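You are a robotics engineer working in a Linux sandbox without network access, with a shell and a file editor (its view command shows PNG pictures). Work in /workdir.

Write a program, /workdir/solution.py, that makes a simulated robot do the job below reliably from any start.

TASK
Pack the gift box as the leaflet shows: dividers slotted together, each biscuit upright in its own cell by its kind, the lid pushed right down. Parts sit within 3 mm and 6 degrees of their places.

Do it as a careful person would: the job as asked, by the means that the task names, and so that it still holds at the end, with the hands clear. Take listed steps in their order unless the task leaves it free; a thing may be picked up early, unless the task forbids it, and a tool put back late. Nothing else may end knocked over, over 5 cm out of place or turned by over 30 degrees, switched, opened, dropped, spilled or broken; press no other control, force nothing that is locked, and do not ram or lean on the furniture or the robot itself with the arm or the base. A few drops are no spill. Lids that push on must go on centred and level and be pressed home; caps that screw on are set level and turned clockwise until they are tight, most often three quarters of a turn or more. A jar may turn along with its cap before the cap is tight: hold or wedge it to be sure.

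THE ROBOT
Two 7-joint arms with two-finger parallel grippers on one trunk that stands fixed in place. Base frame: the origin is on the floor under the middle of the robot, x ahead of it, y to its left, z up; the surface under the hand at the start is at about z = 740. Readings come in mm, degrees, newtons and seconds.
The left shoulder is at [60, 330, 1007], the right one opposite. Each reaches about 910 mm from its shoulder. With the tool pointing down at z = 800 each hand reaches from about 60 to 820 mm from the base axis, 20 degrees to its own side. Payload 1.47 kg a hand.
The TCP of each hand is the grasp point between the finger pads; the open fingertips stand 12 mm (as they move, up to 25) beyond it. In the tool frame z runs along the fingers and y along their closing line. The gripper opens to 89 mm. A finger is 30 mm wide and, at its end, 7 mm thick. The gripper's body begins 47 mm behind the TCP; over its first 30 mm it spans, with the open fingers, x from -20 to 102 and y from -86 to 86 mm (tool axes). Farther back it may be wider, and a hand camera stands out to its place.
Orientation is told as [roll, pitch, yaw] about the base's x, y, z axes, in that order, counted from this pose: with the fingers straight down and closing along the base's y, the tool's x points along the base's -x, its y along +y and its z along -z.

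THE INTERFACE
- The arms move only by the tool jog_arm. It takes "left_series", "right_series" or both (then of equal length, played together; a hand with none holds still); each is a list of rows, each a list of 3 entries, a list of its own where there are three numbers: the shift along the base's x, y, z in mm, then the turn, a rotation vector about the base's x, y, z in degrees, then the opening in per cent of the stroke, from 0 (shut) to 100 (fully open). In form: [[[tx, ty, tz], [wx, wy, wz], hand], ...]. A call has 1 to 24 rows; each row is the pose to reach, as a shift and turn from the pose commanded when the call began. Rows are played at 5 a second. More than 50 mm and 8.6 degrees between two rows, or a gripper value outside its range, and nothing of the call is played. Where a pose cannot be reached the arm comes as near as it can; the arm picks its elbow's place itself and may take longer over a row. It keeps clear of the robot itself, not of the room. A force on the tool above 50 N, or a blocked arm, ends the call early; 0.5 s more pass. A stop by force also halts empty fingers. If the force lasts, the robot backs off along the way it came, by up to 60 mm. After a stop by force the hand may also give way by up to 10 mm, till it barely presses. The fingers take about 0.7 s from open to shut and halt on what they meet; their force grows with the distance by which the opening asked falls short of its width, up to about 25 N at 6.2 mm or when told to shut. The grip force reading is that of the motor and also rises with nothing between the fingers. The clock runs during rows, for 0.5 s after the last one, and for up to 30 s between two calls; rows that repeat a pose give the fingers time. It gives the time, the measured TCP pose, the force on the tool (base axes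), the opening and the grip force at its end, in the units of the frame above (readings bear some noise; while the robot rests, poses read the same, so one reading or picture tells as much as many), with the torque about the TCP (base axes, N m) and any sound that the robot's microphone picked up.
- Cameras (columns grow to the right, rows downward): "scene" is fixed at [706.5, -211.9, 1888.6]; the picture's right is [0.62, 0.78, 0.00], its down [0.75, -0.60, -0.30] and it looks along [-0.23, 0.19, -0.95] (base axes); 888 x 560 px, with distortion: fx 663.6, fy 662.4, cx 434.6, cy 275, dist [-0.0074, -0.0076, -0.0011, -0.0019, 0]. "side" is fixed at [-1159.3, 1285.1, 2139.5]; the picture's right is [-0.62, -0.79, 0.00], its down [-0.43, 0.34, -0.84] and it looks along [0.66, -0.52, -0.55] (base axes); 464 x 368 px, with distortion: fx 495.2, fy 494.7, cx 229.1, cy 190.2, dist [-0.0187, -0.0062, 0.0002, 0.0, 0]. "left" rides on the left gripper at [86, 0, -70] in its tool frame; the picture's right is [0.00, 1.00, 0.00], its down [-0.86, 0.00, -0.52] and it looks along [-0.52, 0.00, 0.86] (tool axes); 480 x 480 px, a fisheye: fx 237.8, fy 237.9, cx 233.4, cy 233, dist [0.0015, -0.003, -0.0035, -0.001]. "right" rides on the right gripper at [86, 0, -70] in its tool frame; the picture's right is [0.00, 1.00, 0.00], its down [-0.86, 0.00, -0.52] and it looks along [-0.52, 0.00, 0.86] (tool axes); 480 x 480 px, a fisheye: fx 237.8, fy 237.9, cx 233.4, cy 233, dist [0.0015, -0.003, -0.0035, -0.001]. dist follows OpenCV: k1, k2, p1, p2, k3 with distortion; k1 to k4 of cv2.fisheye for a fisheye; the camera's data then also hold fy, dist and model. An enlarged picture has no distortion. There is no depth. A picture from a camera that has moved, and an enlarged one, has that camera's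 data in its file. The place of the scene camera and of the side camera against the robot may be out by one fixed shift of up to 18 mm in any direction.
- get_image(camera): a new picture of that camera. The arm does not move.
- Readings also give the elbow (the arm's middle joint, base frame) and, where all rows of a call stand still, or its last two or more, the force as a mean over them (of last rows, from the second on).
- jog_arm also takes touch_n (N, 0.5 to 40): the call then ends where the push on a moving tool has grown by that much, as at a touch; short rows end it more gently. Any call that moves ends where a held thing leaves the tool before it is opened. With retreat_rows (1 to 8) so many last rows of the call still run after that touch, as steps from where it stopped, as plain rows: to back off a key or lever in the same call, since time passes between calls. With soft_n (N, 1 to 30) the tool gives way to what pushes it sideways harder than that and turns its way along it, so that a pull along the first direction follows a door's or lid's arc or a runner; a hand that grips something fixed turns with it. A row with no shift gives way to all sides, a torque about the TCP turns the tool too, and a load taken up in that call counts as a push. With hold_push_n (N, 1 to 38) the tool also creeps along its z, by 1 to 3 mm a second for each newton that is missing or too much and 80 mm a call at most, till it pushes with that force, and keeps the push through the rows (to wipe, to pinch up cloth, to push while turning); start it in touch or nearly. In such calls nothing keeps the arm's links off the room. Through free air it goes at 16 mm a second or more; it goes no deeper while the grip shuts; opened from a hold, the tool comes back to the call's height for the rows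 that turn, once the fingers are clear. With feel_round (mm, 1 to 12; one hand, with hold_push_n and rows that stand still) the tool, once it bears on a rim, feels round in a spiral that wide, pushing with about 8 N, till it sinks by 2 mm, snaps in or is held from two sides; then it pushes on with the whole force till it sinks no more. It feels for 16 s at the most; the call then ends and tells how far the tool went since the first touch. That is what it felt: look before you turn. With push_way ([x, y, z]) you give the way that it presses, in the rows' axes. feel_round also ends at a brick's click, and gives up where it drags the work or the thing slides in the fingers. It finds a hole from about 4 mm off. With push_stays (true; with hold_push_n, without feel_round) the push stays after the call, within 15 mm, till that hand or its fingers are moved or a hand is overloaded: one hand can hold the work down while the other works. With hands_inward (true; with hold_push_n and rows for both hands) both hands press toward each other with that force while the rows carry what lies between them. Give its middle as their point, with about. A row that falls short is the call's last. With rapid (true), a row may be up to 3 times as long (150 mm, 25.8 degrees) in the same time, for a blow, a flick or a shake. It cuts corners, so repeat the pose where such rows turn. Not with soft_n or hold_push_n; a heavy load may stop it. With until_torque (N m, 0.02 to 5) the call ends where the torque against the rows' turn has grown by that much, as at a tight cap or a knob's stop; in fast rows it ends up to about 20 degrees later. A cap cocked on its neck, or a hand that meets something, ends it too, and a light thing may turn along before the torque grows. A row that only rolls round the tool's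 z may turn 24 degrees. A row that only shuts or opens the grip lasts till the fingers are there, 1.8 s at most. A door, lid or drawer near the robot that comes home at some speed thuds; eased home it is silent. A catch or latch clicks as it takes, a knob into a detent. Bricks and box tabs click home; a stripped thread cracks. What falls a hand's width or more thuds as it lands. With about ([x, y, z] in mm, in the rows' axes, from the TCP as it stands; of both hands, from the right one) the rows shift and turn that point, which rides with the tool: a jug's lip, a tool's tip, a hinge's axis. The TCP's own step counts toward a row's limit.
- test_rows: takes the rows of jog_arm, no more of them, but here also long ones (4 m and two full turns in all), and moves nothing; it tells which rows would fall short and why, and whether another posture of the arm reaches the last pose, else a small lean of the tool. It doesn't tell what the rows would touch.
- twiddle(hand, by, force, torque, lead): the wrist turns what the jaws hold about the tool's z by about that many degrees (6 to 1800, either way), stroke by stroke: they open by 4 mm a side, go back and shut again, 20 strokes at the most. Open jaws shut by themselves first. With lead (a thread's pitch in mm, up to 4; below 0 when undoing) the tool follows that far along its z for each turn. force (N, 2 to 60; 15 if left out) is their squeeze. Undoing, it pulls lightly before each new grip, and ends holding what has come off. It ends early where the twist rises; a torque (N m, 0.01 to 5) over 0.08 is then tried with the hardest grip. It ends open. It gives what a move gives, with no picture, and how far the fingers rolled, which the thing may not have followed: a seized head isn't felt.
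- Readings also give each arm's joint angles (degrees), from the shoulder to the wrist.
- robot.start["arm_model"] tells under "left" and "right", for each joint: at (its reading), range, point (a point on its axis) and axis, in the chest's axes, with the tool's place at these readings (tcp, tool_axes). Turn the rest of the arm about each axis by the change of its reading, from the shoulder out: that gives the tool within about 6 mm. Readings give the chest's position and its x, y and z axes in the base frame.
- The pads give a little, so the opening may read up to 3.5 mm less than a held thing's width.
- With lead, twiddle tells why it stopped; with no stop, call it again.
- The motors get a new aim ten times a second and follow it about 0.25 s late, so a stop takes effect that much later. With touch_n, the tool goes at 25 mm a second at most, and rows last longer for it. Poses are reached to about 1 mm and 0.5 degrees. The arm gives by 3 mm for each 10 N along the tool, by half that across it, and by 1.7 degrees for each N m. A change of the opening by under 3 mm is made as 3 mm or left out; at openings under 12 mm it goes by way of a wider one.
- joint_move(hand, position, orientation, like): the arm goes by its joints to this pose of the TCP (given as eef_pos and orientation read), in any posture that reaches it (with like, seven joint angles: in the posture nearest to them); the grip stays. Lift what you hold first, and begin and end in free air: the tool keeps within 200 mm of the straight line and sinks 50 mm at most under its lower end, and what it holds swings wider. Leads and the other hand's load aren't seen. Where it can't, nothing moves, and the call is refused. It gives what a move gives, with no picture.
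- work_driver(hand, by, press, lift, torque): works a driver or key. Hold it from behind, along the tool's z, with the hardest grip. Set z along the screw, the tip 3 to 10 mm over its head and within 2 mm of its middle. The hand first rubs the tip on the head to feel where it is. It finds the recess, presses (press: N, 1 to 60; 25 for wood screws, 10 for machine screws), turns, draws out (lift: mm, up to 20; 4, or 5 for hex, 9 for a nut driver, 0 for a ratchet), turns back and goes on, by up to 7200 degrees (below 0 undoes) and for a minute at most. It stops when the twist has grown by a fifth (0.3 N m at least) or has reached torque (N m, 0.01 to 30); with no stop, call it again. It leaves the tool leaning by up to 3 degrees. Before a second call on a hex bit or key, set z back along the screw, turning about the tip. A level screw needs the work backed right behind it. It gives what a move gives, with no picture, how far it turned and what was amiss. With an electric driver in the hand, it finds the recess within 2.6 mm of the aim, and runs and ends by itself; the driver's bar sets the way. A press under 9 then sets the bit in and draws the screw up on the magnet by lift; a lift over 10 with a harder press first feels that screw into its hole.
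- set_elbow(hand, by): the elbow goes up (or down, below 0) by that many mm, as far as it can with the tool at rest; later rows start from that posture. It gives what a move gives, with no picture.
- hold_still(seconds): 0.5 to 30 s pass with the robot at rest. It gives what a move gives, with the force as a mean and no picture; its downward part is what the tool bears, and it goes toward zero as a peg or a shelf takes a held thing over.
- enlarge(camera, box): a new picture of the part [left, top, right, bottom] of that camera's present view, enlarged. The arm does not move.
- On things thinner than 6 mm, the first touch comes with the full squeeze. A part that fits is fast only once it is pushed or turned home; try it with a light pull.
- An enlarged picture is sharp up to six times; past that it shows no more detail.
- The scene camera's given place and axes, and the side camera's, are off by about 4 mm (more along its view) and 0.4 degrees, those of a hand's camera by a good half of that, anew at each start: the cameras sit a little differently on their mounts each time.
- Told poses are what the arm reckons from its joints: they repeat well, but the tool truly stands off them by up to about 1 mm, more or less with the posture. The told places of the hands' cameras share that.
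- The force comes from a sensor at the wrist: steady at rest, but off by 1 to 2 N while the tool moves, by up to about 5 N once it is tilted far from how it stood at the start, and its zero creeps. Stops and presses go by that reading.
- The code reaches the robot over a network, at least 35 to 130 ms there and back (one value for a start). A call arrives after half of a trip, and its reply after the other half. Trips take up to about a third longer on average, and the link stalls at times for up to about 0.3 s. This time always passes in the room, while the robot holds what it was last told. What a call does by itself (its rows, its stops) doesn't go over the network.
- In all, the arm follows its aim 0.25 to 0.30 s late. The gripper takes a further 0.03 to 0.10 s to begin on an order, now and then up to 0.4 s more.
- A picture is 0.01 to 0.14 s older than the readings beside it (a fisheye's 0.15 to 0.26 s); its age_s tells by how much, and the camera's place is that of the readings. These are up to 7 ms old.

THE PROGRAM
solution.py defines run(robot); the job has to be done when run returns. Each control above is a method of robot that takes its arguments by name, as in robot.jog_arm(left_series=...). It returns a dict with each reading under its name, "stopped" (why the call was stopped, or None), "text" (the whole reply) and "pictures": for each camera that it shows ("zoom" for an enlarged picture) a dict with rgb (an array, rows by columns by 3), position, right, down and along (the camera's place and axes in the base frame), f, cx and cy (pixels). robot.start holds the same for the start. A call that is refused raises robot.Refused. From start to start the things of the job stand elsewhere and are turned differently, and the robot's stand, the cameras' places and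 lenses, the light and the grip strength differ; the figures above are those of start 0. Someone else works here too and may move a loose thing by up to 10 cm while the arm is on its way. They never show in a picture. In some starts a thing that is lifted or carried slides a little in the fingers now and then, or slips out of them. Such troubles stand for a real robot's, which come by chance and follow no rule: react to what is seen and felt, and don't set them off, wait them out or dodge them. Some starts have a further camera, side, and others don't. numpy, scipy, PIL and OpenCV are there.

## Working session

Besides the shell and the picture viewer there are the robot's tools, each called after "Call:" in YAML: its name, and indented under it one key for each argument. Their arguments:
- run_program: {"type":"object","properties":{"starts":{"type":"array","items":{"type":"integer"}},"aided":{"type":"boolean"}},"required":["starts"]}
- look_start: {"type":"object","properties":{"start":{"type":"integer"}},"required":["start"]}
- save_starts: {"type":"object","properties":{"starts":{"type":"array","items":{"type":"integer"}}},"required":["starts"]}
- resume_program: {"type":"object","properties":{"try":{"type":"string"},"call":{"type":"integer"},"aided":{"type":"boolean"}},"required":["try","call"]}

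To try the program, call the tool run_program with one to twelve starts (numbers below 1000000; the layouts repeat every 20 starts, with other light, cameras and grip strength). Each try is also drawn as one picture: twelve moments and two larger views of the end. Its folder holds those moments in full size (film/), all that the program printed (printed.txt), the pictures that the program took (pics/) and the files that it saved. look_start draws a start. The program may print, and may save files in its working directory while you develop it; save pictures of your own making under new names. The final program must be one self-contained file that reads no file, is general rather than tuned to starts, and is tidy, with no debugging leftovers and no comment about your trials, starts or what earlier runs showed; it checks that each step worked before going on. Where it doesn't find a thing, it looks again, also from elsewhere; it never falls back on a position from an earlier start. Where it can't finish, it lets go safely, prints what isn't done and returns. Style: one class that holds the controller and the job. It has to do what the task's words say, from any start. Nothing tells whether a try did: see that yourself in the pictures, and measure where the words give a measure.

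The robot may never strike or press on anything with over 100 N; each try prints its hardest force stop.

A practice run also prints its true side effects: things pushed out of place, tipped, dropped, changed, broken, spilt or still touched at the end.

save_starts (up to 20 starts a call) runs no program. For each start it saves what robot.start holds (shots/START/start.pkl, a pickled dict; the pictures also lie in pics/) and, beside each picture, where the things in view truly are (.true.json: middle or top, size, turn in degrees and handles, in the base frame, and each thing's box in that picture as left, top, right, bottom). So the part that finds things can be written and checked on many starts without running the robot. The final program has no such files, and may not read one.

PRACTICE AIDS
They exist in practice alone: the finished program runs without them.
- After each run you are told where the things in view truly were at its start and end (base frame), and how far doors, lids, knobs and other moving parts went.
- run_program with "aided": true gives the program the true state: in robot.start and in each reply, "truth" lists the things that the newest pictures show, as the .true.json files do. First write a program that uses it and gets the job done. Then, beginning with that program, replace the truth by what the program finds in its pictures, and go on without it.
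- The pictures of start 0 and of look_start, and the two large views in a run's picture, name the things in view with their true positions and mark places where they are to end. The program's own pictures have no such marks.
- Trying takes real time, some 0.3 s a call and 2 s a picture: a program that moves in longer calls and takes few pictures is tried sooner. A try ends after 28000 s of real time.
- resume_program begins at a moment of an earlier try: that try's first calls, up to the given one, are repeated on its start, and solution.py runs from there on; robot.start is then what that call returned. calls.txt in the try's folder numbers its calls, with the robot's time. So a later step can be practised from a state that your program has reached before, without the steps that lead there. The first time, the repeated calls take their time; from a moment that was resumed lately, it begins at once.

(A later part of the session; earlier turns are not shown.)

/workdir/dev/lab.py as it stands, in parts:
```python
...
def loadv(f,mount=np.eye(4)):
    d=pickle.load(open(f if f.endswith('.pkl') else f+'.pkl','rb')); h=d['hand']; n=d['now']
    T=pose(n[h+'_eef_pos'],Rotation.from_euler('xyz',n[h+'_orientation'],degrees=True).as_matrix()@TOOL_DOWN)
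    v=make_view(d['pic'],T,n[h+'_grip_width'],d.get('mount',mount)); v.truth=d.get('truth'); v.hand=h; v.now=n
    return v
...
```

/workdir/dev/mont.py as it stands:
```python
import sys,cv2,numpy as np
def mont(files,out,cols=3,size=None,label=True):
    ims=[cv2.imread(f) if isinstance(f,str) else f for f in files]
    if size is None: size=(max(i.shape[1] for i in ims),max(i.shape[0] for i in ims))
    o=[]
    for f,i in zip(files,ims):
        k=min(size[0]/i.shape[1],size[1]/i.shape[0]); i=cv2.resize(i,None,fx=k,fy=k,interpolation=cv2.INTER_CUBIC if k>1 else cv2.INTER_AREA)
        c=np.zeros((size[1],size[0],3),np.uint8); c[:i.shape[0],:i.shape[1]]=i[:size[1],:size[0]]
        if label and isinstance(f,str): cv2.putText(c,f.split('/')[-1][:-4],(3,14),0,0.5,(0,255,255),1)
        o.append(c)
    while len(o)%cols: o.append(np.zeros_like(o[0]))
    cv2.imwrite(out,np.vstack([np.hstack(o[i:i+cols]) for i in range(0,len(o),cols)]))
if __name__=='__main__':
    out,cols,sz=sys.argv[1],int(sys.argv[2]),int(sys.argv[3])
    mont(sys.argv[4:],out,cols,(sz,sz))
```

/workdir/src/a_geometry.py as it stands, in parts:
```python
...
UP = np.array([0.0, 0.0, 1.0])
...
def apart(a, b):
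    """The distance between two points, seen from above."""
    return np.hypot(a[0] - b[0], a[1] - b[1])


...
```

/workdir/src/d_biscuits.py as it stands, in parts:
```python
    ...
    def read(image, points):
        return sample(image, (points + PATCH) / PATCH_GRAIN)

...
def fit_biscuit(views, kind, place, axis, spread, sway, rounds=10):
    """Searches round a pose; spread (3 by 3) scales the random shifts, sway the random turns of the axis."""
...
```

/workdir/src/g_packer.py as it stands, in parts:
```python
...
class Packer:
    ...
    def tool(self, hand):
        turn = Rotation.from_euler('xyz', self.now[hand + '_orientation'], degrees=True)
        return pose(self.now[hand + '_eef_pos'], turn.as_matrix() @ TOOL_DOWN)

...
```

Call:
resume_program:
  try: "019_start53"
  call: 349
  aided: true

```text
start 53: the program ran to its end; ended at 638 s after 90 calls; force stops 0; side effects: none; picture: runs/020_start53/film.png
truly, at the start (base frame, mm): gift box middle [423.0, 53.0, 761.0], turned 168.0 degrees; long divider middle [255.0, -260.0, 762.0], turned -91.0 degrees; long divider middle [286.0, -261.0, 762.0], turned -91.0 degrees; short divider middle [317.0, -261.0, 762.0], turned -91.0 degrees; short divider middle [348.0, -262.0, 762.0], turned -91.0 degrees; short divider middle [379.0, -263.0, 762.0], turned -91.0 degrees; chocolate sandwich biscuit middle [288.0, 407.0, 766.0], turned 89.0 degrees; vanilla sandwich biscuit middle [287.0, 322.0, 766.0], turned 112.0 degrees; pistachio sandwich biscuit middle [263.0, 230.0, 766.0], turned -109.0 degrees; chocolate sandwich biscuit middle [367.0, 427.0, 766.0], turned -129.0 degrees; vanilla sandwich biscuit middle [372.0, 359.0, 766.0], turned 15.0 degrees; pistachio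 sandwich biscuit middle [362.0, 236.0, 766.0], turned -156.0 degrees; pistachio sandwich biscuit middle [443.0, 224.0, 766.0], turned -49.0 degrees; vanilla sandwich biscuit middle [439.0, 320.0, 766.0], turned -110.0 degrees; chocolate sandwich biscuit middle [440.0, 405.0, 766.0], turned -87.0 degrees; pistachio sandwich biscuit middle [549.0, 213.0, 766.0], turned 90.0 degrees
truly, at the end (base frame, mm): gift box middle [424.0, 49.0, 761.0], turned 169.0 degrees; long divider middle [429.0, 75.0, 756.0], turned -11.0 degrees; long divider middle [419.0, 24.0, 756.0], turned -11.0 degrees; short divider middle [474.0, 39.0, 756.0], turned -101.0 degrees; short divider middle [373.0, 59.0, 756.0], turned -101.0 degrees; short divider middle [424.0, 49.0, 756.0], turned -101.0 degrees; chocolate sandwich biscuit middle [510.0, 84.0, 760.0], turned 48.0 degrees; vanilla sandwich biscuit middle [460.0, 96.0, 760.0], turned 65.0 degrees; pistachio sandwich biscuit middle [447.0, 43.0, 760.0], turned -54.0 degrees; chocolate sandwich biscuit middle [492.0, -16.0, 760.0], turned -176.0 degrees; vanilla sandwich biscuit middle [390.0, 3.0, 760.0], turned -35.0 degrees; pistachio sandwich biscuit middle [398.0, 54.0, 760.0], turned -95.0 degrees; pistachio sandwich biscuit middle [441.0, -5.0, 760.0], turned -82.0 degrees; vanilla sandwich biscuit middle [347.0, 64.0, 760.0], turned 139.0 degrees; chocolate sandwich biscuit middle [336.0, 12.0, 760.0], turned -141.0 degrees; pistachio sandwich biscuit middle [409.0, 105.0, 760.0], turned 67.0 degrees
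pistachio (25.5, 0) asked (2, 0) 3 before [0.45 0.55] moved [ 1.89 -0.7 ] z 800.1 800.1 tcp [ 1.45 -0.11  0.  ] [-1.1, 0.8, 4.2] [1.4, -0.5, 3.7]
pistachio (-25.5, 0) asked (0, 2) 3 before [1.12 0.34] moved [0.47 1.72] z 800.3 800.3 tcp [-0.87  1.25  0.  ] [-1.1, 0.4, 3.9] [0.6, 0.8, 3.4]
chocolate (76.5, 51) asked (3, 3) 3 before [-0.14 -1.05] moved [2.28 3.21] z 800.2 800.0 tcp [ 2.47  2.43 -0.2 ] [-0.8, 0.8, 4.0] [1.6, 1.1, 4.1]
vanilla (76.5, 0) asked (3, 0) 2 before [-1.49  0.03] moved [ 3.16 -0.88] z 800.3 800.1 tcp [ 2.14 -0.49 -0.2 ] [0.3, -0.5, 0.4] [1.6, -0.4, 2.5]
vanilla (25.5, 51) asked (0, 3) 5 before [-0.59 -1.84] moved [0.18 3.14] z 800.0 800.2 tcp [-0.63  2.63  0.2 ] [-2.0, 1.6, 6.1] [-0.1, 2.5, 6.1]
chocolate (-76.5, 51) asked (-2, 0) 4 before [ 0.33 -0.82] moved [-2.04  0.41] z 800.1 800.1 tcp [-1.75  0.57  0.  ] [-1.5, 1.1, 4.7] [-1.3, 0.0, 3.4]
40 40.5 0.1 [0.0, -0.3, -0.3] 792.8
36 36.5 0.4 [0.0, -0.2, 0.0] 792.9
33 34.0 1.7 [-0.9, -0.7, 2.8] 793.3
30 31.9 4.9 [-1.2, 0.4, 4.4] 794.0
lifted False 29.6 0.0 stopped in row 3 (left hand): the held thing left the tool; the commanded pose is now the measured one
40 39.5 0.1 [0.0, -0.3, -0.1] 792.6
36 35.9 0.8 [0.0, -0.2, 0.2] 792.7
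33 34.4 2.5 [0.0, -0.2, 1.8] 793.4
30 32.9 7.7 [-0.5, 0.2, 4.2] 793.9
lifted False 28.9 0.1 stopped in row 3 (left hand): the held thing left the tool; the commanded pose is now the measured one
```

```bash
cd /workdir/dev; cat > t7.py <<'E'
from lab import *
import re
for r in ['../runs/014_start43']+[f'../runs/019_start{s}' for s in (41,47,51,53,56)]:
    L=open(r+'/log.txt').read(); E=[];B=[]
    for m in re.finditer(r'fit_biscuit \[v(\d+) v(\d+)\] (\w+) .* = B\(\w+ \[(.*?)\]',L):
        p=np.array(m[4].split(),float); e=[]
        for n in (m[1],m[2]):
            v=loadv(f'{r}/v{n}'); t=min([t for t in v.truth if 'bisc' in t['name']],key=lambda t:apart(t['centre'],p))
            if apart(t['centre'],p)>6 or t['tilt']>2: break
            b=fit_biscuit([v],m[3],np.array(t['centre']),UP,np.diag([2,2,0]),0,6)
            e.append((v.tool[:2,:2],(b.place-t['centre'])[:2]))
        if len(e)==2: E+=e
    for m in re.finditer(r'> see_box left v(\d+)\n.* = T\((\S+) (\S+) ',L):
        v=loadv(f'{r}/v{m[1]}'); t=[t for t in v.truth if t['name']=='gift box'][0]
        B.append((v.tool[:2,:2],np.array([float(m[2]),float(m[3])])-t['centre'][:2]))
    for name,X in(('bisc',E),('box',B)):
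        A=np.vstack([np.hstack([R,np.eye(2)]) for R,e in X]); y=np.concatenate([e for R,e in X]); x=np.linalg.lstsq(A,y,rcond=None)[0]
        print(r[-7:],name,len(X),'tool-fixed',x[:2],'world',x[2:],'res',(A@x-y).std().round(2),end='   ')
    print()
E
python3 t7.py
```

```text
start43 bisc 20 tool-fixed [0.61 0.06] world [ 0.46 -1.04] res 0.44   start43 box 12 tool-fixed [0.03 0.17] world [ 0.42 -0.74] res 0.3   
start41 bisc 20 tool-fixed [0.28 0.26] world [-0.21 -1.39] res 0.4   start41 box 12 tool-fixed [ 0.08 -0.04] world [-0.86 -1.41] res 0.37   
start47 bisc 12 tool-fixed [ 0.29 -0.27] world [-0.72 -1.37] res 0.29   start47 box 7 tool-fixed [-0.25 -0.09] world [-0.22 -1.13] res 0.47   
start51 bisc 6 tool-fixed [0.06 0.16] world [0.02 0.55] res 0.39   start51 box 3 tool-fixed [-0.39 -0.09] world [-0.02  0.27] res 0.32   
start53 bisc 20 tool-fixed [0.22 0.36] world [ 0.93 -1.13] res 0.32   start53 box 12 tool-fixed [-0.08  0.08] world [ 0.99 -1.44] res 0.35   
start56 bisc 12 tool-fixed [0.78 0.2 ] world [ 0.85 -0.56] res 0.46   start56 box 7 tool-fixed [0.21 0.45] world [1.77 0.06] res 0.29   
```

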